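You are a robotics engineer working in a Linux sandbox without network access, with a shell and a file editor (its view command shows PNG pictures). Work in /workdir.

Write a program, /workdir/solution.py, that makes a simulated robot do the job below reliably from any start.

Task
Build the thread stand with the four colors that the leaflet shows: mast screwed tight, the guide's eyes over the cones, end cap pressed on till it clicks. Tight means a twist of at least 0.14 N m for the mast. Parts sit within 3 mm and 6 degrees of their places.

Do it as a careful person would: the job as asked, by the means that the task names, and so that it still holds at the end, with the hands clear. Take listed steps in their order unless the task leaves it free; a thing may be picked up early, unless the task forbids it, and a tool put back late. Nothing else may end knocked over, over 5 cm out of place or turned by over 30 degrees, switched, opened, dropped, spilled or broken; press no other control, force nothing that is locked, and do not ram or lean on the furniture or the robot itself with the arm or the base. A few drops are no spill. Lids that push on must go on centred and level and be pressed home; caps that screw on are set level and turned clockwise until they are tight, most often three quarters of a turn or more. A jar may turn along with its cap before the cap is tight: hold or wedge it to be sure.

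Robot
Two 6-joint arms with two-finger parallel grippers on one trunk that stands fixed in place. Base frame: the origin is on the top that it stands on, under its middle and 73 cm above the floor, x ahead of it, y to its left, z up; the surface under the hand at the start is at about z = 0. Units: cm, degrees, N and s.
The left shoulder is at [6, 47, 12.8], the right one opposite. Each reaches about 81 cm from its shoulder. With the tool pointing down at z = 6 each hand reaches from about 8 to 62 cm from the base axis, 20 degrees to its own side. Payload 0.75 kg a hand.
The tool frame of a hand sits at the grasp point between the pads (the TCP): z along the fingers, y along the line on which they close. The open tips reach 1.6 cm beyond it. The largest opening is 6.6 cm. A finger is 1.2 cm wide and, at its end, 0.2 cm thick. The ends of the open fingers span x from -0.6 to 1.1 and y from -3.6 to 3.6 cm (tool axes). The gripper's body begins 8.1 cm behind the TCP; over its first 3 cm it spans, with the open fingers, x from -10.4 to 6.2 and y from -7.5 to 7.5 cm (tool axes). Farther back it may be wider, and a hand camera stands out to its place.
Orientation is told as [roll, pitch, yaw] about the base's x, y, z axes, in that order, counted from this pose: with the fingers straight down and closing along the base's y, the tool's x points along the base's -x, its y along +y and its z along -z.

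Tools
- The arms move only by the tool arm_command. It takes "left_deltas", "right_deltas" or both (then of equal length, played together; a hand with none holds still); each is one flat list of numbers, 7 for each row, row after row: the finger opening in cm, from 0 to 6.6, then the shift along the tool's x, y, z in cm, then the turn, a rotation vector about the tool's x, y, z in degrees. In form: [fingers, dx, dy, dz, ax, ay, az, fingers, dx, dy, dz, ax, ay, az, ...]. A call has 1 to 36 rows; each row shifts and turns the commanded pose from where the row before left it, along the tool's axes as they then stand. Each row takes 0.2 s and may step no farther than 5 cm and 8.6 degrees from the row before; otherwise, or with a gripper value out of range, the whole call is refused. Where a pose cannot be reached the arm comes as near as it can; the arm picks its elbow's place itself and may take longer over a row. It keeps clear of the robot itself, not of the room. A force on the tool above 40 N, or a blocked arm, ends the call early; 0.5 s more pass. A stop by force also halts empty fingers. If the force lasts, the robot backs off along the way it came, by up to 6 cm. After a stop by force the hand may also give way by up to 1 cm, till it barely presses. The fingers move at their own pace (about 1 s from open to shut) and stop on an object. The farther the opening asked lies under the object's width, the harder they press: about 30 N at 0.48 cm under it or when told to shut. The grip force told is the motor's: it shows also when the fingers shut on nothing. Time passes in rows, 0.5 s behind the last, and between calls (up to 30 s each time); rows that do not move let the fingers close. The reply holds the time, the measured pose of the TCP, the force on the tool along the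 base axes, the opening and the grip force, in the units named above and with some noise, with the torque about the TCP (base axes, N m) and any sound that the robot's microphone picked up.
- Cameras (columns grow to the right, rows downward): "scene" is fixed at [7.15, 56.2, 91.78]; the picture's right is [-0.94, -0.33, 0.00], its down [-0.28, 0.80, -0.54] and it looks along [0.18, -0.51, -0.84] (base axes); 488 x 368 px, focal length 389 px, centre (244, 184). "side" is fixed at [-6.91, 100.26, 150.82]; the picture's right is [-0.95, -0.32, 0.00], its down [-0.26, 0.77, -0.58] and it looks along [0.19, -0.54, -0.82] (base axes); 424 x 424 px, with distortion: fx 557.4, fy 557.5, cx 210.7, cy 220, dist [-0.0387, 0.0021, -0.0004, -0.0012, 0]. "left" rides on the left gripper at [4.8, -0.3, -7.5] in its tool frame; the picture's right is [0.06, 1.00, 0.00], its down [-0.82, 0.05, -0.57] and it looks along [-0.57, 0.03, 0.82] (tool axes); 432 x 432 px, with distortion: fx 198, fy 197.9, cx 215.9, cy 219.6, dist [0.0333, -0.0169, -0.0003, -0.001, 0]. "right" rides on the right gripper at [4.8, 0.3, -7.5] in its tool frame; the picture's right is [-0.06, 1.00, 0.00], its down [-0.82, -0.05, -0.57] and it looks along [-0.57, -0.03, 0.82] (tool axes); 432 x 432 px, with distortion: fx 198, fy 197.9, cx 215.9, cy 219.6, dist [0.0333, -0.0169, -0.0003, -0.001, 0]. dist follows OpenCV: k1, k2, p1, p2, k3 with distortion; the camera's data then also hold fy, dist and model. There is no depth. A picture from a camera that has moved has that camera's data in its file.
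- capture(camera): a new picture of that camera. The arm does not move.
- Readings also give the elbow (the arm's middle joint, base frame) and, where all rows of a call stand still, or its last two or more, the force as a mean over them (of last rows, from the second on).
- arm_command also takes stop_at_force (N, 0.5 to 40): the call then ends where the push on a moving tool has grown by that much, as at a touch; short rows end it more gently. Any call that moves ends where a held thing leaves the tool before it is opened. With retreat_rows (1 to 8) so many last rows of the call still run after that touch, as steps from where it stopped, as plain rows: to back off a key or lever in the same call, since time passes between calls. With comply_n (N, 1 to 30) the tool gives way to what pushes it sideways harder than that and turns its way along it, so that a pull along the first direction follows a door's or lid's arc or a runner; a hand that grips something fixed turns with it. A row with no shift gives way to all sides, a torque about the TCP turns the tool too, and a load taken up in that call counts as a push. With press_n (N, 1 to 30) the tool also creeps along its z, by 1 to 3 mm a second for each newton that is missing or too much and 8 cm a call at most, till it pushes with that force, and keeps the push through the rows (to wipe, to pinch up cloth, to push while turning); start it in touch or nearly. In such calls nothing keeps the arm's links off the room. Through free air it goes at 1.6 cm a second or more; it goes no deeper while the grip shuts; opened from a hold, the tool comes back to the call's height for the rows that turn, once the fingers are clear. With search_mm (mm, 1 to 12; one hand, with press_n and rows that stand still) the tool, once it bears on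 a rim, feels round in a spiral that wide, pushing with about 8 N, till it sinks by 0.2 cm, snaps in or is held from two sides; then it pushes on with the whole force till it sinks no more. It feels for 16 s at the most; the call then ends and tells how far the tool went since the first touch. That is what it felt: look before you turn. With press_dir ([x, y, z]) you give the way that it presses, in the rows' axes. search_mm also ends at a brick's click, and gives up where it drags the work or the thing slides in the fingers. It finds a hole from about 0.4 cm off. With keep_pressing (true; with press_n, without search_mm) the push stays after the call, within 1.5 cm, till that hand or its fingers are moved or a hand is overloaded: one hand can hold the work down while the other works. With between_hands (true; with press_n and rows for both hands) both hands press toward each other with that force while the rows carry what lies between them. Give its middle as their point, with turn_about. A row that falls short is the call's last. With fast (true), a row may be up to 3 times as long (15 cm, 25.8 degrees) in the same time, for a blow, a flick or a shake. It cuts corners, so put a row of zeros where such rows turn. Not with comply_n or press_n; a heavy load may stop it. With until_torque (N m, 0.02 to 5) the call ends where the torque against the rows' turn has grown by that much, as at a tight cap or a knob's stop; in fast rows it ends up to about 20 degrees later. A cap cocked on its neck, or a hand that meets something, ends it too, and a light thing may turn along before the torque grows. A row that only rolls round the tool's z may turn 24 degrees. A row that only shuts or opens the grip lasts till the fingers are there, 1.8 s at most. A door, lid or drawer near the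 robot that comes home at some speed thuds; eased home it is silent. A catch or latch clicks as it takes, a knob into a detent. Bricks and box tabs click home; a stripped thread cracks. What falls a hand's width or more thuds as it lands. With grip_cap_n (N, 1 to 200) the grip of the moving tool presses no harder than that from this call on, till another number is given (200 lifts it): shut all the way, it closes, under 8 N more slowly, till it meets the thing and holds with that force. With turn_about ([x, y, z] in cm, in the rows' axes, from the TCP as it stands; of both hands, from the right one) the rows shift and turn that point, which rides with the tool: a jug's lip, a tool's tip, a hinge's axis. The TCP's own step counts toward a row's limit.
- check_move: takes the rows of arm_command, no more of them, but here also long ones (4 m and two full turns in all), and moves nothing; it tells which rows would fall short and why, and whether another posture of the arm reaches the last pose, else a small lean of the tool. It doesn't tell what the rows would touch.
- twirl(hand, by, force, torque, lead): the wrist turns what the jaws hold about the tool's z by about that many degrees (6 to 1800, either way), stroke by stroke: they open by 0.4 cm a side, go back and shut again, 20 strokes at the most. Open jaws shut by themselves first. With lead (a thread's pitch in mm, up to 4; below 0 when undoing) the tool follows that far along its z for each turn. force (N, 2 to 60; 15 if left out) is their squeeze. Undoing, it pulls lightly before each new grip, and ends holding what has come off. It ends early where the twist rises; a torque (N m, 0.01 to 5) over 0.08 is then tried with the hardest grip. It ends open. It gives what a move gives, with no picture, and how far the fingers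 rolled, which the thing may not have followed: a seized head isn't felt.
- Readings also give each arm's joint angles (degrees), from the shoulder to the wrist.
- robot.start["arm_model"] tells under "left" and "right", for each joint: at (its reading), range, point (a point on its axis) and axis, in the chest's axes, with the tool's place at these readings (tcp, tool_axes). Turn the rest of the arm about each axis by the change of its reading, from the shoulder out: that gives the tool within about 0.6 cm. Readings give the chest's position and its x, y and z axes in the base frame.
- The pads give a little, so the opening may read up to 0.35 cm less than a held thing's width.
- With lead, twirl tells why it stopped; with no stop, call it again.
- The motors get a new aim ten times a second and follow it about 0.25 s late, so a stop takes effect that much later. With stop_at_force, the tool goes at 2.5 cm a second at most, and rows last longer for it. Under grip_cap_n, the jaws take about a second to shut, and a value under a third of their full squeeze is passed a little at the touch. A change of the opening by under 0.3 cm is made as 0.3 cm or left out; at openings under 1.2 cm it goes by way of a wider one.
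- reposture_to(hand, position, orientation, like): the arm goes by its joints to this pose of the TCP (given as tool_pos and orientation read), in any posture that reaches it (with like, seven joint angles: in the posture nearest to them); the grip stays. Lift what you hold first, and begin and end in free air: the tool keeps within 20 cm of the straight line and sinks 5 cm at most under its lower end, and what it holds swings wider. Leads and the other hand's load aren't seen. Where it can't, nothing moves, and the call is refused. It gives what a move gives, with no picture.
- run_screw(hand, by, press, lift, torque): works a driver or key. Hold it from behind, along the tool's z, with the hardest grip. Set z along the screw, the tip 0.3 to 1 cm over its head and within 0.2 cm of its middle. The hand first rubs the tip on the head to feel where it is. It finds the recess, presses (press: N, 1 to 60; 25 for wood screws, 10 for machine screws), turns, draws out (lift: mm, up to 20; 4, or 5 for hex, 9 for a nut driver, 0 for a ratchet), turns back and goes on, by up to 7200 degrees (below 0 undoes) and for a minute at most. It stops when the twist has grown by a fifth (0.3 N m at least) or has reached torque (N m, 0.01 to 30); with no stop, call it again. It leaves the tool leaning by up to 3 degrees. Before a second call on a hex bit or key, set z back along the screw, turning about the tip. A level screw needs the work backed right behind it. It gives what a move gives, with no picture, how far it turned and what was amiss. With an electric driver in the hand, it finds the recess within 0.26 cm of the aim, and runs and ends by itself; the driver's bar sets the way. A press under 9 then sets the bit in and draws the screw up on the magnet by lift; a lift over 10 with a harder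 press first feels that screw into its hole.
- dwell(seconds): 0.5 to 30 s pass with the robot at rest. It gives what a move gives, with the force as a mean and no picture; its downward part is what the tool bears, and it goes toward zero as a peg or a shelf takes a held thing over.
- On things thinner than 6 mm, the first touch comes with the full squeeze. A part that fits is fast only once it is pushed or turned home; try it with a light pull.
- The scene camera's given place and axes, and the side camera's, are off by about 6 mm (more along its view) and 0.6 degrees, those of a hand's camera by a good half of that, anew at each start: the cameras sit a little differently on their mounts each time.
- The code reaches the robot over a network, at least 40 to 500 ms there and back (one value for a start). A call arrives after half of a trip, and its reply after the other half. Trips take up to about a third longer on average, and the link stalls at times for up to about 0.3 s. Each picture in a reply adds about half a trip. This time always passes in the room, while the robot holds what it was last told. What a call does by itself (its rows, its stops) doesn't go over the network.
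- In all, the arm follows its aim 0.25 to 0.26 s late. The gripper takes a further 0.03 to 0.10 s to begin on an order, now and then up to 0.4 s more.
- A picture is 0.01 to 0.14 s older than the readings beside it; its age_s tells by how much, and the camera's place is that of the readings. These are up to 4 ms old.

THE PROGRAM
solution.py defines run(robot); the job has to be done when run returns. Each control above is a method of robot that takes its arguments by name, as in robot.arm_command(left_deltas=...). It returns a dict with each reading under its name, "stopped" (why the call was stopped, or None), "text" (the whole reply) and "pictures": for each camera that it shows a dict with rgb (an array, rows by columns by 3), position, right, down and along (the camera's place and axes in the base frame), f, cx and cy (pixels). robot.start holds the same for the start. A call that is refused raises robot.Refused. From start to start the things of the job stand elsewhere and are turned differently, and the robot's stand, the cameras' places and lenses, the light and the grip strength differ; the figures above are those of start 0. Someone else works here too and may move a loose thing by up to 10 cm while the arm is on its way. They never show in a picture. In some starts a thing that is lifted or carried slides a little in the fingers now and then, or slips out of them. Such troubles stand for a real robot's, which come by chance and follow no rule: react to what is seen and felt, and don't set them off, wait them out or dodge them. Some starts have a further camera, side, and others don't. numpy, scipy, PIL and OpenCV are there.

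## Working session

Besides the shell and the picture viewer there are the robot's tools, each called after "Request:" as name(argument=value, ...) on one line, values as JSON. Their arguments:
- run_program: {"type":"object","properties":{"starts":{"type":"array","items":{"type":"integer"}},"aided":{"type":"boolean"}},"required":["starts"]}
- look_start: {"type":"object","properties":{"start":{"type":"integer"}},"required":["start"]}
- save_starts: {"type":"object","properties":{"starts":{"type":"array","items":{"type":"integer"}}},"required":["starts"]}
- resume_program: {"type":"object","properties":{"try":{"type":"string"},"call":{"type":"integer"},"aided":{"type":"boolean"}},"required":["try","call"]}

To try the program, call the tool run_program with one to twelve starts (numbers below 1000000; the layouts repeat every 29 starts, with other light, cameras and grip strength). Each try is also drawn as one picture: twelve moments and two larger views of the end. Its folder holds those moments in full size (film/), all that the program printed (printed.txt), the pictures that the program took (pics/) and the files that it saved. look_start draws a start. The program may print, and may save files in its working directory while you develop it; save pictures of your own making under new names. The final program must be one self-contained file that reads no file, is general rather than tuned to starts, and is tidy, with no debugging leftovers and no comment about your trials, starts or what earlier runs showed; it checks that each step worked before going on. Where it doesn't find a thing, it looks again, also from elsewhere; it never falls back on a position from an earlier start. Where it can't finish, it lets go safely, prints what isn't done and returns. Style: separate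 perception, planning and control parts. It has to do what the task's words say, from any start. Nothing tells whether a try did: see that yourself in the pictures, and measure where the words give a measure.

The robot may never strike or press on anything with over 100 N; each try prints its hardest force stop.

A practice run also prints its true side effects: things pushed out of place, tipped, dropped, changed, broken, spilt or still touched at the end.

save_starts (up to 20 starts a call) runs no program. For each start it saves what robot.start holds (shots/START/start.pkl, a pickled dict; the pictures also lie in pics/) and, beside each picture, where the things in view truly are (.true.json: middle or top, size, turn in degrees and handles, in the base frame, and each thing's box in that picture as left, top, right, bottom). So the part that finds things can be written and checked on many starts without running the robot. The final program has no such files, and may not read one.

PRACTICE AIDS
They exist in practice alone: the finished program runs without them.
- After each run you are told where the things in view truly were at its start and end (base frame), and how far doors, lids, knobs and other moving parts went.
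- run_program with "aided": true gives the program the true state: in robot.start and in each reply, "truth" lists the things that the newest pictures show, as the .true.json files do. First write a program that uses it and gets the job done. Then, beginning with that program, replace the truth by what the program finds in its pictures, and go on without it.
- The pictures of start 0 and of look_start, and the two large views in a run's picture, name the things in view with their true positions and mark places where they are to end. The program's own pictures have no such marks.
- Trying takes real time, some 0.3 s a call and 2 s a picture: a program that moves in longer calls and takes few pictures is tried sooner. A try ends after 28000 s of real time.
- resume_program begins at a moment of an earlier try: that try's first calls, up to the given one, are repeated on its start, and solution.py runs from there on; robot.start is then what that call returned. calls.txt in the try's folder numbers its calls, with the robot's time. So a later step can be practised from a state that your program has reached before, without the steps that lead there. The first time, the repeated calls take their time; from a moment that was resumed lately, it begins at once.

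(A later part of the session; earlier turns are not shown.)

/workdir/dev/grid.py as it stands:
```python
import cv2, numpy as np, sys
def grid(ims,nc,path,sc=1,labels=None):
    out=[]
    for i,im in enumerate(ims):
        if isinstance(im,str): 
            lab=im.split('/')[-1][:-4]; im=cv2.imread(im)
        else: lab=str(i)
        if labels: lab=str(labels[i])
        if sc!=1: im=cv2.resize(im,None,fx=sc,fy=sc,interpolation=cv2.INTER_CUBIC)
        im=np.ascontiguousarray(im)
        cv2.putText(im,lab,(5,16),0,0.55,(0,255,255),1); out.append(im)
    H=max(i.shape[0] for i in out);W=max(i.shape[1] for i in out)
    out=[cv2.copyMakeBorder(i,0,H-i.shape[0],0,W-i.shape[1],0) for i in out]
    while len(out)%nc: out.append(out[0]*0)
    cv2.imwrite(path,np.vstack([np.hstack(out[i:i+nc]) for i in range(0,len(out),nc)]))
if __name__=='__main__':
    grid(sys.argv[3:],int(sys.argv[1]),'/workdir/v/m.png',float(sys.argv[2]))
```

```bash
cd /workdir; cat src/30_camera.py src/40_fit.py
```

```text
# ======================================================================================
# Perception: pictures and self-calibration
# ======================================================================================
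BOARD_TOP = 0.9
BOARD_HALF = np.array([13.5, 45.0])
BOARD_COLOUR = np.array([76.0, 112.0, 93.0])
BOARD_GRID = 5.08
BOARD_GRID_ORIGIN = np.array([2.16, 2.54])

# Balanced colour, how far its hue strays, and how much darker and lighter it gets (log scale).
MATERIALS = {
    "board": ((70, 104, 86), 0.07, 0.4, 0.2),
    "table": ((171, 163, 132), 0.04, 0.3, 0.2),
    "yellow": ((142, 109, 26), 0.25, 0.4, 0.3),
    "beige": ((134, 115, 82), 0.06, 0.3, 0.25),
    "red": ((111, 32, 26), 0.2, 0.4, 0.4),
    "blue": ((32, 44, 71), 0.12, 0.4, 0.3),
    "white": ((165, 163, 156), 0.05, 0.25, 0.4),
    "slate": ((60, 61, 63), 0.05, 0.25, 0.25),
    "black": ((28, 28, 27), 0.08, 0.8, 0.2),
}


def sample(image, uv):
    """Bilinear look-up of an image at an array of pixel positions."""
    flat = np.asarray(uv, np.float32).reshape(-1, 2)
    count = len(flat)
    flat = np.vstack([flat, np.zeros((256 - count % 256, 2), np.float32)]).reshape(-1, 256, 2)
    values = cv2.remap(image, flat, None, cv2.INTER_LINEAR, borderMode=cv2.BORDER_REPLICATE)
    return values.reshape((-1,) + image.shape[2:])[:count].reshape(np.shape(uv)[:-1] + image.shape[2:])


def blur(image, sigma):
    return cv2.GaussianBlur(image, (0, 0), sigma)


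def grow(mask, pixels):
    """A mask grown by so many pixels, or shrunk if the number is negative."""
    kernel = cv2.getStructuringElement(cv2.MORPH_ELLIPSE, (2 * abs(pixels) + 1,) * 2)
    return (cv2.dilate if pixels > 0 else cv2.erode)(mask.astype(np.uint8), kernel) > 0


def peak_offsets(score, offsets, curve=None):
    """For each row, where the score peaks (between samples) and how high."""
    curve = score if curve is None else curve
    k = np.clip(score.argmax(1), 1, score.shape[1] - 2)
    i = np.arange(len(k))
    a, b, c = curve[i, k - 1], curve[i, k], curve[i, k + 1]
    fine = np.clip(0.5 * (a - c) / np.minimum(a - 2 * b + c, -1e-9), -1, 1)
    return offsets[k] + fine * (offsets[1] - offsets[0]), score[i, k]


def material_odds(colour):
    """Likelihood of each material for balanced colours (an array that ends in r, g, b)."""
    logs = np.log(np.asarray(colour, np.float32) + 10)
    redness, blueness = logs[..., 0] - logs[..., 1], logs[..., 2] - logs[..., 1]
    light = logs.mean(-1)
    odds = {}
    for name, (rgb, hue_spread, darker, lighter) in MATERIALS.items():
        r, g, b = (float(v) for v in np.log(np.array(rgb) + 10.0))
        off = light - (r + g + b) / 3
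        cost = (((redness - (r - g)) ** 2 + (blueness - (b - g)) ** 2) / hue_spread ** 2
                + np.where(off < 0, off / darker, off / lighter) ** 2)
        odds[name] = (1 + cost / 5) ** -4 / (hue_spread * 10)
    total = sum(odds.values()) + 1e-4
    return {name: value / total for name, value in odds.items()}


class View:
    """One picture with its lens and its place. `pose` is the best estimate of the true place."""

    def __init__(self, picture, hand, q, tool, opening):
        self.rgb = np.asarray(picture["rgb"]).astype(np.float32)
        u, _, vt = np.linalg.svd(np.array([picture["right"], picture["down"], picture["along"]], float).T)
        self.read = self.pose = Pose(picture["position"], u @ vt)
        self.focal = np.array([picture["f"], picture.get("fy", picture["f"])], float)
        self.centre = np.array([picture["cx"], picture["cy"]], float) - 0.5
        self.dist = np.array(picture.get("dist", np.zeros(5)), float)
        self.size = np.array(self.rgb.shape[1::-1])
        self.hand, self.q, self.opening = hand, q, opening
        self.read_tool = self.tool = tool
        self.cache = {}

    def _distort(self, xy):
        k1, k2, p1, p2, k3 = self.dist
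        x, y = xy[..., 0], xy[..., 1]
        r2 = np.minimum(x * x + y * y, 2.8)
        k = 1 + r2 * (k1 + r2 * (k2 + r2 * k3))
        return np.stack([x * k + 2 * p1 * x * y + p2 * (r2 + 2 * x * x),
                         y * k + p1 * (r2 + 2 * y * y) + 2 * p2 * x * y], -1)

    def project(self, points):
        """Pixel positions of points; those behind the camera land far outside the picture."""
        local = self.pose.local(points)
        depth = local[..., 2:]
        uv = self._distort(local[..., :2] / np.maximum(depth, 0.5)) * self.focal + self.centre
        return np.where(depth > 0.5, np.clip(uv, -2000, 2000), -2000.0)

    def lens_rays(self, uv):
        seen = (np.asarray(uv, float) - self.centre) / self.focal
        xy = seen
        for _ in range(4):
            xy = xy + seen - self._distort(xy)
        return np.concatenate([xy, np.ones_like(xy[..., :1])], -1)

    def rays(self, uv):
        return self.lens_rays(uv) @ self.pose.R.T

    def on_level(self, uv, z):
        rays = self.rays(uv)
        return self.pose.p + rays * ((z - self.pose.p[2]) / np.minimum(rays[..., 2:], -1e-3))

    def inside(self, uv, margin=1.0):
        return ((uv >= margin) & (uv <= self.size - 1 - margin)).all(-1)

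    def green(self):
        if "green" not in self.cache:
            r, g, b = np.moveaxis(blur(self.rgb, 0.8) + 2, -1, 0)
            self.cache["green"] = grow(grow((g > 1.15 * r) & (g > 1.05 * b) & (g > 18), -1), 1)
        return self.cache["green"]

    def balance(self, gains):
        """Takes out exposure and colour cast by the board's green, or else with the gains given."""
        bare = grow(self.green(), -2)
        if bare.sum() > 1500:
            pixels = self.rgb[bare]
            lit = pixels[pixels[:, 1] >= np.percentile(pixels[:, 1], 40)]
            gains = BOARD_COLOUR / np.median(lit, axis=0)
        self.colour = (self.rgb * gains).astype(np.float32)
        return gains

    def tone(self):
        """The picture on a scale in which equal steps are about equally telling."""
        if "tone" not in self.cache:
            level = self.colour.mean(2, keepdims=True)
            self.cache["tone"] = (0.5 * self.colour + 1.5 * (self.colour - level)) / 60.0
        return self.cache["tone"]

    def share(self, *materials):
        """For each pixel, how likely it shows one of these materials."""
        if "materials" not in self.cache:
            self.cache["materials"] = material_odds(blur(self.colour, 0.7))
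        if materials not in self.cache:
            self.cache[materials] = sum(self.cache["materials"][name] for name in materials)
        return self.cache[materials]


def board_rim_points(view):
    """Pixels where the green board meets the bare table, with their outward normals."""
    green = view.green()
    if green.sum() < 200:
        return np.zeros((0, 2)), np.zeros((0, 2))
    r, g, b = np.moveaxis(blur(view.rgb, 0.8) + 2, -1, 0)
    table = (r > 0.9 * g) & (r < 1.35 * g) & (b < 0.85 * g) & (b > 0.45 * g) & (g > 1.1 * np.median(g[green]))
    soft = blur(green.astype(np.float32), 2.0)
    v, u = (index[::3] for index in np.nonzero(green & ~grow(green, -1)))
    uv = np.stack([u, v], 1).astype(float)
    normal = -unit(np.stack([cv2.Sobel(soft, cv2.CV_32F, 1, 0)[v, u], cv2.Sobel(soft, cv2.CV_32F, 0, 1)[v, u]], 1))

    def across(image, offsets):
        return sample(image.astype(np.float32), uv[:, None] + normal[:, None] * np.array(offsets)[:, None])

    keep = ((across(table, [4, 6, 8, 11]).mean(1) > 0.7) & (across(green, [-2, -4]).mean(1) > 0.7)
            & view.inside(uv, 5))
    offsets = np.arange(-3, 3.01, 0.5)
    profile = across(blur(view.rgb[..., 0], 0.7), offsets)
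    shift, _ = peak_offsets(profile[:, 2:] - profile[:, :-2], offsets[1:-1])
    return (uv + normal * shift[:, None])[keep], normal[keep]


def board_grid_points(view, board, reach):
    """Pixels on the board's printed grid near where it is expected: (pixels, axis, coordinate)."""
    pieces = []
    for axis in (0, 1):
        lines = BOARD_GRID_ORIGIN[axis] + BOARD_GRID * np.arange(-10, 10)
        along = np.arange(1.75 - BOARD_HALF[1 - axis], BOARD_HALF[1 - axis] - 1.2, 2.5)
        for line in lines[np.abs(lines) < BOARD_HALF[axis] - 0.8]:
            pieces += [(line, s, 0, 0) if axis == 0 else (s, line, 0, 1) for s in along]
    pieces = np.array(pieces)
    middle = board(pieces[:, :3])
    near = view.inside(view.project(middle), 8) & (np.linalg.norm(middle - view.pose.p, axis=1) < 44)
    pieces, middle = pieces[near], middle[near]
    axis = pieces[:, 3].astype(int)
    if len(pieces) == 0:
        return np.zeros((0, 2)), axis, np.zeros(0)
    line = view.project(middle[:, None] + board.R.T[1 - axis][:, None] * np.linspace(-1.2, 1.2, 17)[:, None])
    normal = unit(line[:, -1] - line[:, 0]) @ np.array([[0.0, 1.0], [-1.0, 0.0]])
    offsets = np.arange(-reach - 3, reach + 3.01, 0.5)
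    uv = line[:, None] + normal[:, None, None] * offsets[:, None, None]
    light = ndimage.gaussian_filter1d(sample(np.log(view.rgb.sum(2) + 12), uv).mean(2), 1.0, axis=1)
    bare = (sample(grow(view.green(), -1).astype(np.float32), uv) * view.inside(uv)).min(2)
    mid = light[:, 5:-5]
    ridge = mid - (light[:, 2:-8] + light[:, 8:-2]) / 2
    score = np.minimum(1.5 * ridge, 2 * np.minimum(mid - light[:, :-10], mid - light[:, 10:]))
    score *= ndimage.minimum_filter1d(bare, 11, axis=1)[:, 5:-5] > 0.5
    shift, strength = peak_offsets(score, offsets[5:-5], ridge)
    keep = (strength > 0.012) & (np.abs(shift) < reach)
    return ((line[:, 8] + normal * shift[:, None])[keep], axis[keep], pieces[np.arange(len(axis)), axis][keep])


class Calibration:
    """Estimates each arm's joint offsets, sag and camera mount, and the board's place, from the
    board's rim and grid in the hand cameras' pictures."""
    ARM_MEAN = np.r_[np.zeros(12), 0.05, -0.35, -0.4, np.zeros(3)]
    ARM_SPREAD = np.r_[1.0, 0.8, 0.8, 2.5, 2.0, 3.5, [0.35] * 3, 0.35, 0.35, 0.5, 0.06, 0.15, 0.25, [0.08] * 3]
    PICTURE_SPREAD = np.r_[[0.05] * 3, [0.03] * 3]
    SIZE = len(ARM_MEAN)

    def __init__(self, chains):
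        self.chains = chains
        self.slot = {hand: slice(i * self.SIZE, (i + 1) * self.SIZE) for i, hand in enumerate(chains)}
        self.x = np.r_[self.ARM_MEAN, self.ARM_MEAN, np.zeros(3)]
        self.mean = self.x.copy()
        self.info = np.diag(np.r_[self.ARM_SPREAD, self.ARM_SPREAD, 10.0, 10.0, 10.0] ** -2.0)

    @property
    def board(self):
        return flat_pose(self.x[-3], self.x[-2], BOARD_TOP, self.x[-1])

    def _terms(self, hand, q):
        """The joints' true angles less their readings at this posture, and what they depend on."""
        tool, axes, points = self.chains[hand].forward(q)
        masses = [((points[1] + points[2]) / 2, 0.08), ((points[2] + points[4]) / 2, 0.07), (tool([-1, 0, -11]), 0.08)]
        load = np.zeros((6, 3))
        for k, j in enumerate((1, 2, 4)):
            load[j, k] = sum(m * cross(at - points[j], -UP) @ axes[j] for at, m in masses[k:])
        x = self.x[self.slot[hand]]
        return x[:6] + load @ x[12:15], tool, axes, points, load

    def offsets(self, hand, q):
        return self._terms(hand, q)[0]

    def shift(self, hand):
        return self.x[self.slot[hand]][15:18]

    def _predict(self, view):
        """Sets the view's place from the model; returns how its place on the board varies with x."""
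        offsets, tool, axes, points, load = self._terms(view.hand, view.q)
        error = Chain.screws(axes, points, offsets)[0].shifted(self.shift(view.hand))
        x = self.x[self.slot[view.hand]]
        view.pose = error @ view.read.turned(tool.R @ x[6:9]).shifted(tool.R @ x[9:12])
        view.tool = error @ view.read_tool
        joints = Chain.jacobian(axes, points, view.read.p)
        basis = np.zeros((6, len(self.x)))
        basis[:, self.slot[view.hand]] = np.hstack([joints, np.kron(np.eye(2), tool.R), joints @ load, np.eye(6)[:, 3:]])
        basis[3, -3] = basis[4, -2] = -1.0
        basis[:, -1:] = -Chain.jacobian(UP[None], self.board.p[None], view.pose.p)
        return basis

    def _lines(self, view, uv, axis, value):
        """Misfit in pixels of points that should lie on lines of the board, and its derivatives."""
        board = self.board
        rays = view.rays(uv)
        arm = rays * ((BOARD_TOP - view.pose.p[2]) / np.minimum(rays[:, 2:], -1e-3))
        normal = board.R.T[axis]
        slope = normal - UP * (np.sum(normal * rays, 1) / np.minimum(rays[:, 2], -1e-3))[:, None]
        pixel = np.linalg.norm((slope @ view.pose.R)[:, :2], axis=1) * (arm @ view.pose.axis) / view.focal[0]
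        misfit = np.sum((view.pose.p + arm - board.p) * normal, 1) - value
        return misfit / pixel, np.hstack([np.radians(cross(arm, slope)), slope]) / pixel[:, None]

    def _evidence(self, view, scale, grid_reach):
        """Normal equations for the view's place from the rim and the grid, and the share that fits."""
        if "rim" not in view.cache:
            view.cache["rim"] = board_rim_points(view)
        uv, normal = view.cache["rim"]
        at = self.board.local(view.on_level(uv, BOARD_TOP))
        out = self.board.local(view.on_level(uv + normal, BOARD_TOP)) - at
        axis = (np.abs(out[:, 1]) > np.abs(out[:, 0])).astype(int)
        i = np.arange(len(uv))
        value = np.sign(out[i, axis]) * (BOARD_HALF[axis] - 0.04)
        keep = (np.abs(at[i, axis] - value) < 7) & (np.linalg.norm(self.board(at) - view.pose.p, axis=1) < 60)
        sets = [(uv[keep], axis[keep], value[keep], 0.9)]
        if grid_reach:
            view.cache["grid"] = board_grid_points(view, self.board, grid_reach)
        if "grid" in view.cache:
            sets.append(view.cache["grid"] + (0.3,))
        H, g, misfits = np.zeros((6, 6)), np.zeros(6), []
        for uv, axis, value, noise in sets:
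            misfit, slope = self._lines(view, uv, axis, value)
            weight = 1 / (1 + (misfit / scale) ** 2) ** 2 / max(noise, scale) ** 2
            H += slope.T @ (slope * weight[:, None])
            g += slope.T @ (misfit * weight)
            misfits.append(np.abs(misfit))
        view.misfit = np.concatenate(misfits)
        return H, g

    def _step(self, views, scale, grid_reach=0):
        """One Gauss-Newton step; returns the information that the views and the prior hold."""
        info, pull = self.info.copy(), self.info @ (self.x - self.mean)
        for view in views:
            basis = self._predict(view)
            H, g = self._evidence(view, scale, grid_reach)
            soften = np.linalg.inv(np.eye(6) + H * self.PICTURE_SPREAD ** 2)
            info += basis.T @ soften @ H @ basis
            pull += basis.T @ soften @ g
        self.x = self.x - np.linalg.solve(info, pull)
        return info

    def _polish(self, view):
        self._predict(view)
        H, g = self._evidence(view, 0.6, 0)
        step = -np.linalg.solve(H + np.diag(self.PICTURE_SPREAD ** -2.0), g)
        nudge = view.pose.turned(step[:3]).shifted(step[3:]) @ view.pose.inverse()
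        view.pose, view.tool = nudge @ view.pose, nudge @ view.tool

    def seed_board(self, views):
        """Places the board roughly, from the green that the views show."""
        points = []
        for view in views:
            self._predict(view)
            v, u = np.nonzero(grow(view.green(), -3)[::4, ::4])
            found = view.on_level(np.stack([u, v], 1) * 4.0, BOARD_TOP)
            points.append(found[np.linalg.norm(found - view.pose.p, axis=1) < 55, :2])
        cells = np.unique(np.round(np.vstack(points)), axis=0)
        if len(cells) < 300:
            raise Trouble("the work board is not in sight")
        along = np.linalg.svd(cells - cells.mean(0), full_matrices=False)[2][0]
        frame = flat_pose(0, 0, 0, heading(along * np.sign(along[1])) - 90)
        low, high = np.percentile(cells @ frame.R[:2, :2], [1, 99], axis=0)
        self.x[-3:] = self.mean[-3:] = np.r_[frame.R[:2, :2] @ (low + high) / 2, frame.yaw]

    def solve(self, views):
        """Calibrates from scratch on a set of views; returns their median misfit in pixels."""
        self.__init__(self.chains)
        self.seed_board(views)
        for view in views:
            view.cache.pop("grid", None)
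        for scale, reach in ((40, 0), (20, 0), (10, 0), (5, 0), (3, 0), (1.5, 0), (2, 4), (1, 0), (0.7, 2), (0.6, 0)):
            info = self._step(views, scale, reach)
        self.info, self.mean = info, self.x.copy()
        for view in views:
            self._polish(view)
        return float(np.median(np.concatenate([view.misfit for view in views])))

    def add(self, view):
        """Places one more view and learns from it. A board that has slid is found again."""
        self._predict(view)
        self._evidence(view, 1.0, 0)
        if len(view.misfit) > 25 and np.percentile(view.misfit, 30) > 1.5:
            spread = np.linalg.inv(self.info)
            spread[-3:, -3:] += np.eye(3) * 4.0
            self.info = np.linalg.inv(spread)
            for scale in (12, 6, 3):
                self._step([view], scale)
        for scale, reach in ((1.5, 3), (0.8, 0), (0.6, 0)):
            info = self._step([view], scale, reach)
        self.info, self.mean = info, self.x.copy()
        self._polish(view)
# ======================================================================================
# Perception: fitting shapes to pictures
# ======================================================================================
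QUARTER_TURN = np.array([[0.0, -1.0], [1.0, 0.0]])


def hulls_of(view, pieces):
    """Outlines of convex pieces in the undistorted picture: (corners, their points in space)."""
    found = []
    for points in pieces:
        local = view.pose.local(points)
        ahead = local[:, 2] > 0.7
        if ahead.sum() >= 3:
            xy = local[ahead, :2] / local[ahead, 2:] * view.focal[0]
            order = cv2.convexHull(xy.astype(np.float32), returnPoints=False)[:, 0]
            if len(order) >= 3:
                found.append((xy[order], points[ahead][order]))
    return found


def covered(xy, corners, margin):
    """Which points lie in a convex outline grown by a margin (pixels)."""
    hit = ((xy > corners.min(0) - margin - 1) & (xy < corners.max(0) + margin + 1)).all(1)
    if hit.any():
        out = unit(np.roll(corners, -1, 0) - corners) @ QUARTER_TURN
        hit[hit] = (xy[hit] @ out.T - np.sum(corners * out, 1)).max(1) < margin
    return hit


def finger_hulls(view):
    if "fingers" not in view.cache:
        view.cache["fingers"] = hulls_of(view, [view.tool(p) for p in finger_shape(round(view.opening, 1)).pieces])
    return view.cache["fingers"]


def blockers(view, others, target=None):
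    """Outlines of the fingers and of those other parts that may stand in front of a point."""
    limit = np.inf if target is None else np.linalg.norm(target - view.pose.p)
    pieces = [part.pose(piece) for part in others for piece in part.shape.pieces
              if part.shape not in (BASE, PEG_BLOCK)]
    return finger_hulls(view) + hulls_of(view, [p for p in pieces if np.linalg.norm(p.mean(0) - view.pose.p) < limit])


def hidden(view, points, hulls, margin=3.0):
    """Which points lie outside the picture or behind one of these outlines."""
    local = view.pose.local(points)
    xy = local[:, :2] / np.maximum(local[:, 2:], 0.5) * view.focal[0]
    out = ~view.inside(view.project(points), 4)
    for corners, _ in hulls:
        out |= covered(xy, corners, margin)
    return out


def contour(view, pieces, holes, pose, in_front=(), spacing=2.5, margin=3.0):
    """Points along the visible outline of some pieces and holes, with their normals in the picture."""
    hulls = hulls_of(view, [pose(piece) for piece in pieces])
    loops = [(hull, 1.0) for hull in hulls]
    for rim, facing in holes:
        if (pose.R @ facing) @ unit(view.pose.p - pose(rim.mean(0))) > 0.3:
            loops += [(hull, -1.0) for hull in hulls_of(view, [pose(rim)])]
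    points, normals = [np.zeros((0, 3))], [np.zeros((0, 2))]
    for (corners, space), side in loops:
        corners, space = np.vstack([corners, corners[:1]]), np.vstack([space, space[:1]])
        length = np.r_[0, np.cumsum(np.minimum(np.linalg.norm(np.diff(corners, axis=0), axis=1), 400))]
        count = int(np.clip(length[-1] / spacing, 16, 240))
        at = np.interp((np.arange(count) + 0.5) * length[-1] / count, length, np.arange(len(length)))
        edge = np.minimum(at.astype(int), len(corners) - 2)
        along = space[edge + 1] - space[edge]
        found = space[edge] + along * (at - edge)[:, None]
        normal = side * unit(view.project(found + 0.01 * unit(along)) - view.project(found)) @ QUARTER_TURN
        keep = ~hidden(view, found, in_front, margin)
        if side > 0 and len(hulls) > 1:
            local = view.pose.local(found)
            for other, _ in hulls:
                keep &= ~covered(local[:, :2] / local[:, 2:] * view.focal[0] + normal, other, 0.0)
        points.append(found[keep])
        normals.append(normal[keep])
    return np.vstack(points), np.vstack(normals)


def find_edges(view, uv, normal, inside, reach):
    """Along each normal, the colour step that leaves the region `inside`, if one is given: (offset, quality)."""
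    offsets = np.arange(-reach - 3, reach + 3.01, 0.5)
    tangent = normal @ QUARTER_TURN
    lines = uv[:, None, None] + normal[:, None, None] * offsets[:, None, None] + tangent[:, None, None] * np.array([[-1.0], [0.0], [1.0]])
    colour = ndimage.gaussian_filter1d(sample(view.tone(), lines).mean(2), 1.2, axis=1)
    step = np.linalg.norm(colour[:, 7:-3] - colour[:, 3:-7], axis=2)
    score = np.sqrt(step) * 0.5
    if inside is not None:
        member = sample(inside, lines).mean(2)
        score *= np.maximum(member[:, :-10] + member[:, 1:-9] - member[:, 10:] - member[:, 9:-1], 0)
    score *= (step >= np.roll(step, 1, 1)) & (step >= np.roll(step, -1, 1))
    score *= 1 / (1 + (offsets[5:-5] / (1.5 * reach)) ** 2)
    shift, strength = peak_offsets(score, offsets[5:-5], step)
    return shift, np.clip(strength / 0.25, 0, 1) ** 2 * view.inside(uv + normal * shift[:, None], 3)


def outlines(view, shape, pose, in_front):
    """The edges that a shape should show: (points, normals, the region that they bound or None)."""
    found = [contour(view, shape.pieces, shape.holes, pose, in_front) + (view.share(*shape.materials),)]
    for rim, facing in shape.rims:
        over = [pose(piece) for piece in shape.pieces + shape.metal if (piece @ facing).min() > rim[0] @ facing - 0.01]
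        found.append(contour(view, [], [(rim, facing)], pose, list(in_front) + hulls_of(view, over), 1.0, 1.0) + (None,))
    return [edges for edges in found if len(edges[0]) >= 6]


class Fit:
    """A fitted pose, the share of the outline that bears it out, and how many points that is."""

    def __init__(self, pose, share, count):
        self.pose, self.share, self.count = pose, share, count

    def holds(self, share=0.5, count=25):
        return self.share >= share and self.count >= count


def fit_pose(views, shape, prior, spread, others=(), reaches=(6, 3, 2), start=None):
    """Moves a shape until its outline lies on the edges in the pictures. `spread` is how far it
    may stray from the prior pose: turn (degrees) and shift (cm) along the base's axes."""
    pose, weights = start or prior, np.array(spread, float) ** -2.0
    target = None if shape is BASE else pose(shape.pieces[0].mean(0))
    in_front = [blockers(view, others, target) for view in views]
    share, count = 0.0, 0
    for reach in reaches:
        slopes, misfits, qualities = [], [], []
        for view, hulls in zip(views, in_front):
            for points, normal, inside in outlines(view, shape, pose, hulls):
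                uv = view.project(points)
                offset, quality = find_edges(view, uv, normal, inside, reach)
                push = np.stack([np.sum((view.project(points + 0.01 * e) - uv) * normal, 1) for e in np.eye(3)], 1) / 0.01
                slopes.append(np.hstack([np.radians(cross(points - pose.p, push)), push]))
                misfits.append(offset)
                qualities.append(quality)
        if not slopes:
            return Fit(pose, 0.0, 0)
        slope, misfit, quality = np.vstack(slopes), np.concatenate(misfits), np.concatenate(qualities)
        strayed, step = np.r_[rotvec(pose.R @ prior.R.T), pose.p - prior.p], np.zeros(6)
        for scale in reach * np.array([1.0, 0.6, 0.4, 0.3, 0.25]):
            weight = quality / (1 + ((misfit - slope @ step) / scale) ** 2) ** 2 / max(scale, 1.0) ** 2
            step = np.linalg.solve(slope.T @ (slope * weight[:, None]) + np.diag(weights),
                                   slope.T @ (misfit * weight) - weights * strayed)
        pose = pose.turned(step[:3]).shifted(step[3:])
        count = int(np.sum((np.abs(misfit - slope @ step) < 1.0) & (quality > 0.3)))
        share = count / len(misfit)
    return Fit(pose, share, count)
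```

```bash
cd /workdir; cat src/50_find.py; cat dev/t17.py dev/S.py dev/e8.py
```

```text
# ======================================================================================
# Perception: finding things
# ======================================================================================
def ground_height(board, points):
    """Height of the board or the table under each point."""
    return BOARD_TOP * (np.abs(board.local(points)[..., :2]) < BOARD_HALF + 0.3).all(-1)


def clear_pixels(view, others=()):
    """Which pixels show neither the fingers nor one of these parts."""
    mask = np.ones(view.rgb.shape[:2], np.uint8)
    for corners, _ in blockers(view, others):
        sides = np.linspace(corners, np.roll(corners, -1, 0), 8, axis=1).reshape(-1, 2) / view.focal[0]
        outline = view.project(view.pose(np.c_[sides, np.ones(len(sides))]))
        cv2.fillPoly(mask, [np.round(outline).astype(np.int32)], 0)
    return grow(mask, -3)


class MaterialMap:
    """For a grid of places at any height: how well the pictures agree that a material is there."""
    STEP = 0.7

    def __init__(self, views, low, high, others=()):
        self.views, self.clear = views, [clear_pixels(view, others) for view in views]
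        self.grid = np.stack(np.meshgrid(*(np.arange(a, b, self.STEP) for a, b in zip(low, high)), indexing="ij"), -1)
        self.pixels, self.maps = {}, {}

    def _sights(self, z):
        if z not in self.pixels:
            points = np.dstack([self.grid, np.full(self.grid.shape[:2], z)])
            self.pixels[z] = []
            for view, clear in zip(self.views, self.clear):
                uv = view.project(points)
                u, v = np.moveaxis(np.clip(np.round(uv), 0, view.size - 1).astype(np.int16), -1, 0)
                far = np.linalg.norm(points - view.pose.p, axis=-1)
                weight = view.inside(uv) * clear[v, u] * np.clip(1.6 - far / 45, 0, 1)
                self.pixels[z].append((v, u, weight.astype(np.float32)))
        return self.pixels[z]

    def level(self, materials, z):
        key = (materials, round(z / self.STEP) * self.STEP)
        if key not in self.maps:
            sights = self._sights(key[1])
            seen = sum(view.share(*materials)[v, u] * weight for view, (v, u, weight) in zip(self.views, sights))
            self.maps[key] = seen / (sum(weight for _, _, weight in sights) + 0.15)
        return self.maps[key]

    def match(self, materials, points):
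        """For each place of the grid, the mean agreement at these points when shifted there."""
        total = np.zeros(self.grid.shape[:2], np.float32)
        for x, y, z in points:
            shift = np.array([[1, 0, -y / self.STEP], [0, 1, -x / self.STEP]])
            total += cv2.warpAffine(self.level(materials, z), shift, total.shape[::-1], flags=cv2.INTER_NEAREST)
        return total / len(points)


def rest_poses(shape):
    """The ways in which a shape can lie on level ground, with its middle over the origin."""
    for tilt in shape.rests:
        for yaw in [0] if shape.spins and tilt % 180 == 0 else range(0, 360, 20 if shape.spins else 6):
            turn = rot(UP * yaw) @ rot([0, tilt, 0])
            yield Pose(-np.r_[(turn @ shape.middle)[:2], (shape.corners @ turn[2]).min()], turn)


def guesses(chart, shape, floor, count):
    """The likeliest places of a shape, each with its likeliest poses."""
    materials = tuple(name for name in shape.materials if name != "table")
    skin = shape.skin[::len(shape.skin) // 70 + 1]
    poses, scores = list(rest_poses(shape)), []
    for pose in poses:
        points = pose(skin)
        around = np.vstack([points + 1.6 * way for way in ring(1.0, 0.0, count=6)])
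        around = around[shape.distances(pose.local(around)) > 1.1]
        around = around[::len(around) // 40 + 1]
        score = np.zeros(floor.shape)
        for z in np.unique(floor):
            agreement = chart.match(materials, points + UP * z) - 0.6 * chart.match(materials, around + UP * z)
            score[floor == z] = agreement[floor == z]
        scores.append(score)
    scores, found = np.array(scores), []
    tilts = np.array([round(pose.tilt) for pose in poses])
    while len(found) < count and scores.max() > 0.1:
        place = np.unravel_index(scores.argmax(), scores.shape)[1:]
        near = np.linalg.norm(chart.grid - chart.grid[place], axis=-1) < 3.5
        local, options = scores[:, near], []
        for _ in range(3):
            k, i = np.unravel_index(local.argmax(), local.shape)
            if local[k, i] > 0.6 * scores.max():
                options.append(poses[k].shifted(np.r_[chart.grid[near][i], floor[near][i]]))
            local[(tilts == tilts[k]) & [abs(wrap(heading(p.R[:, 1]) - heading(poses[k].R[:, 1]))) < 70 for p in poses]] = -1
        scores[:, near] = -1
        found.append(options)
    return found


def rest_spread(shape, pose, board, reach=1.0):
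    """How far a resting thing may be from a guessed pose. On level ground it can't tilt or sink."""
    corners = pose(shape.corners)
    foot = corners[corners[:, 2] < corners[:, 2].min() + 1.0]
    ground = ground_height(board, np.vstack([foot + way for way in ring(0.4, 0.0, count=4)]))
    if pose.tilt < 1 and np.ptp(ground) == 0 and abs(corners[:, 2].min() - ground[0]) < 0.15:
        return 0.05, 0.05, 0.05 if shape.spins else 5, reach, reach, 0.03
    tilt = 3 if shape is BASE else 12
    return tilt, tilt, 10, reach, reach, 0.5


def nearest_views(views, point, count):
    """The views that show a point best."""
    point = np.asarray(point, float)
    seeing = [view for view in views if not hidden(view, point[None], finger_hulls(view), 0.0)[0]]
    return sorted(seeing, key=lambda view: np.linalg.norm(view.pose.p - point))[:count]


def find_parts(chart, board, shape, count, others=(), floor=None):
    """Fits of up to `count` things of a shape, the best first."""
    if floor is None:
        floor = ground_height(board, np.dstack([chart.grid, chart.grid[..., :1] * 0]))
    fits = []
    for options in guesses(chart, shape, floor, count + 3):
        views = nearest_views(chart.views, options[0](shape.skin.mean(0)), 7)
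        tries = [fit_pose(views, shape, pose, rest_spread(shape, pose, board), others, (8, 5, 3, 2)) for pose in options]
        best = max(tries, key=lambda fit: fit.share)
        if best.holds() and all(flat_distance(best.pose(shape.middle), fit.pose(shape.middle)) > 3 for fit in fits):
            fits.append(best)
        if sum(fit.share > 0.7 for fit in fits) >= count:
            break
    return sorted(fits, key=lambda fit: -fit.share)[:count]
from S import *
import json
def truth(s):
    T={}
    for f in glob.glob(f'/workdir/shots/{s%29}/**/*.true.json',recursive=True):
        d=json.load(open(f)); d=d if isinstance(d,list) else d.get('things',d)
        for t in d: T[(t['name'],tuple(t['centre']))]=t
    return list(T.values())
KINDS=[('cone stand base',BASE,1),('thread guide',GUIDE,1),('cone holder',HOLDER,4),('end cap',CAP,1),('peg block',PEG_BLOCK,1)]+[(c+' thread cone',CONES[c],1) for c in THREAD_COLOURS]
if __name__=='__main__':
  for s in map(int,sys.argv[1:]):
    L,V=load(f'021_start{s}'); x=L['marks']['surveyed'][1]['cal'][0]; board=flat_pose(x[-3],x[-2],.9,x[-1]); T=truth(s)
    tb=[t for t in T if t['name']=='green work board'][0]; TB=flat_pose(*tb['centre'][:2],.9,0)
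    t0=time.time(); chart=MaterialMap(V,(8,board.p[1]-62),(54,board.p[1]+62)); out=[]; parts=[]
    for n,sh,k in KINDS:
        F=find_parts(chart,board,sh,k,parts); tt=[t for t in T if t['name']==n]
        if len(F)<k: out.append('MISSING '+n)
        for f in F:
            parts.append(Part(n,sh,f.pose)); m=(TB@board.inverse()@f.pose)(sh.middle); t=min(tt,key=lambda t:np.linalg.norm(t['centre']-m)); e=np.linalg.norm((t['centre']-m)[:2])
            out.append('%s %.2f'%(n.replace('cone ','').replace('stand ','').replace('thread ','')[:5],f.share)+(' e%.1f'%e if e>.6 else '')+(' t%.1f/%d'%(f.pose.tilt,t['tilt']) if f.pose.tilt>.5 or t['tilt'] else ''))
    print(s,'%.0fs'%(time.time()-t0),'|'.join(out))
import sys,glob,pickle,time; sys.path.insert(0,'/workdir/dev')
for _f in sorted(glob.glob('/workdir/src/*.py')): exec(compile(open(_f).read(),_f,'exec'))
from grid import grid
np.set_printoptions(suppress=True,linewidth=200,precision=2)
def rpose(st,h): return Pose(st[h+'_tool_pos'],Rotation.from_euler('xyz',st[h+'_orientation'],degrees=True).as_matrix()@TOOL_DOWN)
def probe_views(run):
    L=pickle.load(open(run+'/log.pkl','rb')); st=L[0]['r']; ch={h:Chain(st,h) for h in('left','right')}; V=[]
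    for e in L:
        if e['kind']=='cap' and e['c'] in ch:
            h=e['c']; v=View(e['r']['pictures'][h],h,np.array(e['state'][h+'_joint angles'])[Chain.JOINTS],rpose(e['state'],h),e['state'][h+'_opening']); v.balance(np.ones(3)); V.append(v)
    return ch,V

def shot_views(s):
    st=pickle.load(open(f'/workdir/shots/{s}/start.pkl','rb')); ch={h:Chain(st,h) for h in('left','right')}; V=[]
    for h in ch:
        v=View(st['pictures'][h],h,np.array(st[h+'_joint angles'])[Chain.JOINTS],rpose(st,h),st[h+'_opening']); v.balance(np.ones(3)); V.append(v)
    return ch,V
def bgr(v,sc=1,gain=1):
    im=np.clip(v.colour*gain,0,255).astype(np.uint8)[:,:,::-1].copy()
    return im if sc==1 else cv2.resize(im,None,fx=sc,fy=sc,interpolation=cv2.INTER_CUBIC)
def dots(im,uv,col,sc=1):
    for u in np.reshape(uv,(-1,2)):
        x,y=np.round((u+.5)*sc-.5).astype(int)
        if 0<=x<im.shape[1] and 0<=y<im.shape[0]: im[y:y+1+(sc>1.5),x:x+1+(sc>1.5)]=col
def overlay(v,parts,sc=2,gain=1.3,metal=True):
    im=bgr(v,sc,gain)
    for p in parts:
        P,n=contour(v,p.shape.pieces,p.shape.holes,p.pose,finger_hulls(v),3 if sc<3 else 2); dots(im,v.project(P),(255,0,255),sc)
        if metal and p.shape.metal:
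            P,n=contour(v,p.shape.metal,[],p.pose,finger_hulls(v),4 if sc<3 else 2); dots(im,v.project(P),(255,255,0),sc)
    return im
def zoom(v,parts,at,half=60,n=380,gain=1.3):
    c=v.project(np.array(at,float)); sc=n/2/half
    M=np.array([[sc,0,n/2-c[0]*sc],[0,sc,n/2-c[1]*sc]]); im=cv2.warpAffine(bgr(v,1,gain),M,(n,n),flags=cv2.INTER_CUBIC)
    for p in parts:
        for pcs,h,col in ((p.shape.pieces,p.shape.holes,(255,0,255)),(p.shape.metal,[],(255,255,0))):
            if pcs: P,_=contour(v,pcs,h,p.pose,finger_hulls(v),2.5); dots(im,(v.project(P)-c)*sc+n/2,col,1)
    return im
def load(run):
    L=pickle.load(open(glob.glob(f'/workdir/runs/{run}*/log.pkl')[0],'rb')); V=[]
    for d in L['views']:
        v=View.__new__(View); v.__dict__.update(d); v.cache={}; v.rgb=v.rgb.astype(np.float32); v.colour=(v.rgb*v.gains).astype(np.float32)
        for k in ('read','pose','tool','read_tool'): setattr(v,k,Pose(*d[k]))
        V.append(v)
    return L,V
INNER = [(27, 17, 30, -35, 0), (31, 19, 30, -80, -12), (30, 24, 30, 100, 0)]
OUTER = [(26, 20, 30, 10, 15), (35, 30, 30, -20, -7), (36, 38, 31, 80, -5), (30, 47, 31, 30, -10), (38, 50, 30, -70, 12)]
def survey(H):
    views = [H.picture(a) for a in H.arms]
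    H.follow({a: np.array([a.q, a.solve(Pose(np.r_[a.pose.p[:2] - 4 * unit((a.pose.p - a.chain.shoulder)[:2]), 30], a.pose.R))]) for a in H.arms})
    def sweep(spots, middle):
        for x, y, z, yaw, lean in spots:
            H.follow({a: np.linspace(a.q, a.solve(tool_pose((x, middle + s * y, z), s * yaw, lean)), 10) for a, s in zip(H.arms, (1, -1))}, 4.2)
            views.extend(H.picture(a) for a in H.arms)
    sweep(INNER, 0.); H.calibration.seed_board(views); note('seed', H.calibration.x[-3:])
    sweep(OUTER, float(np.clip(H.calibration.board.p[1], -10, 10)))
    note('calib', H.calibration.solve(views), H.calibration.x); return views
def run(robot):
    robot = Logged(robot); c = Cell(robot); H = c.hands
    try: survey(H); mark(c, 'surveyed')
    except Exception: print(traceback.format_exc()[-400:])
    dump(robot)
```

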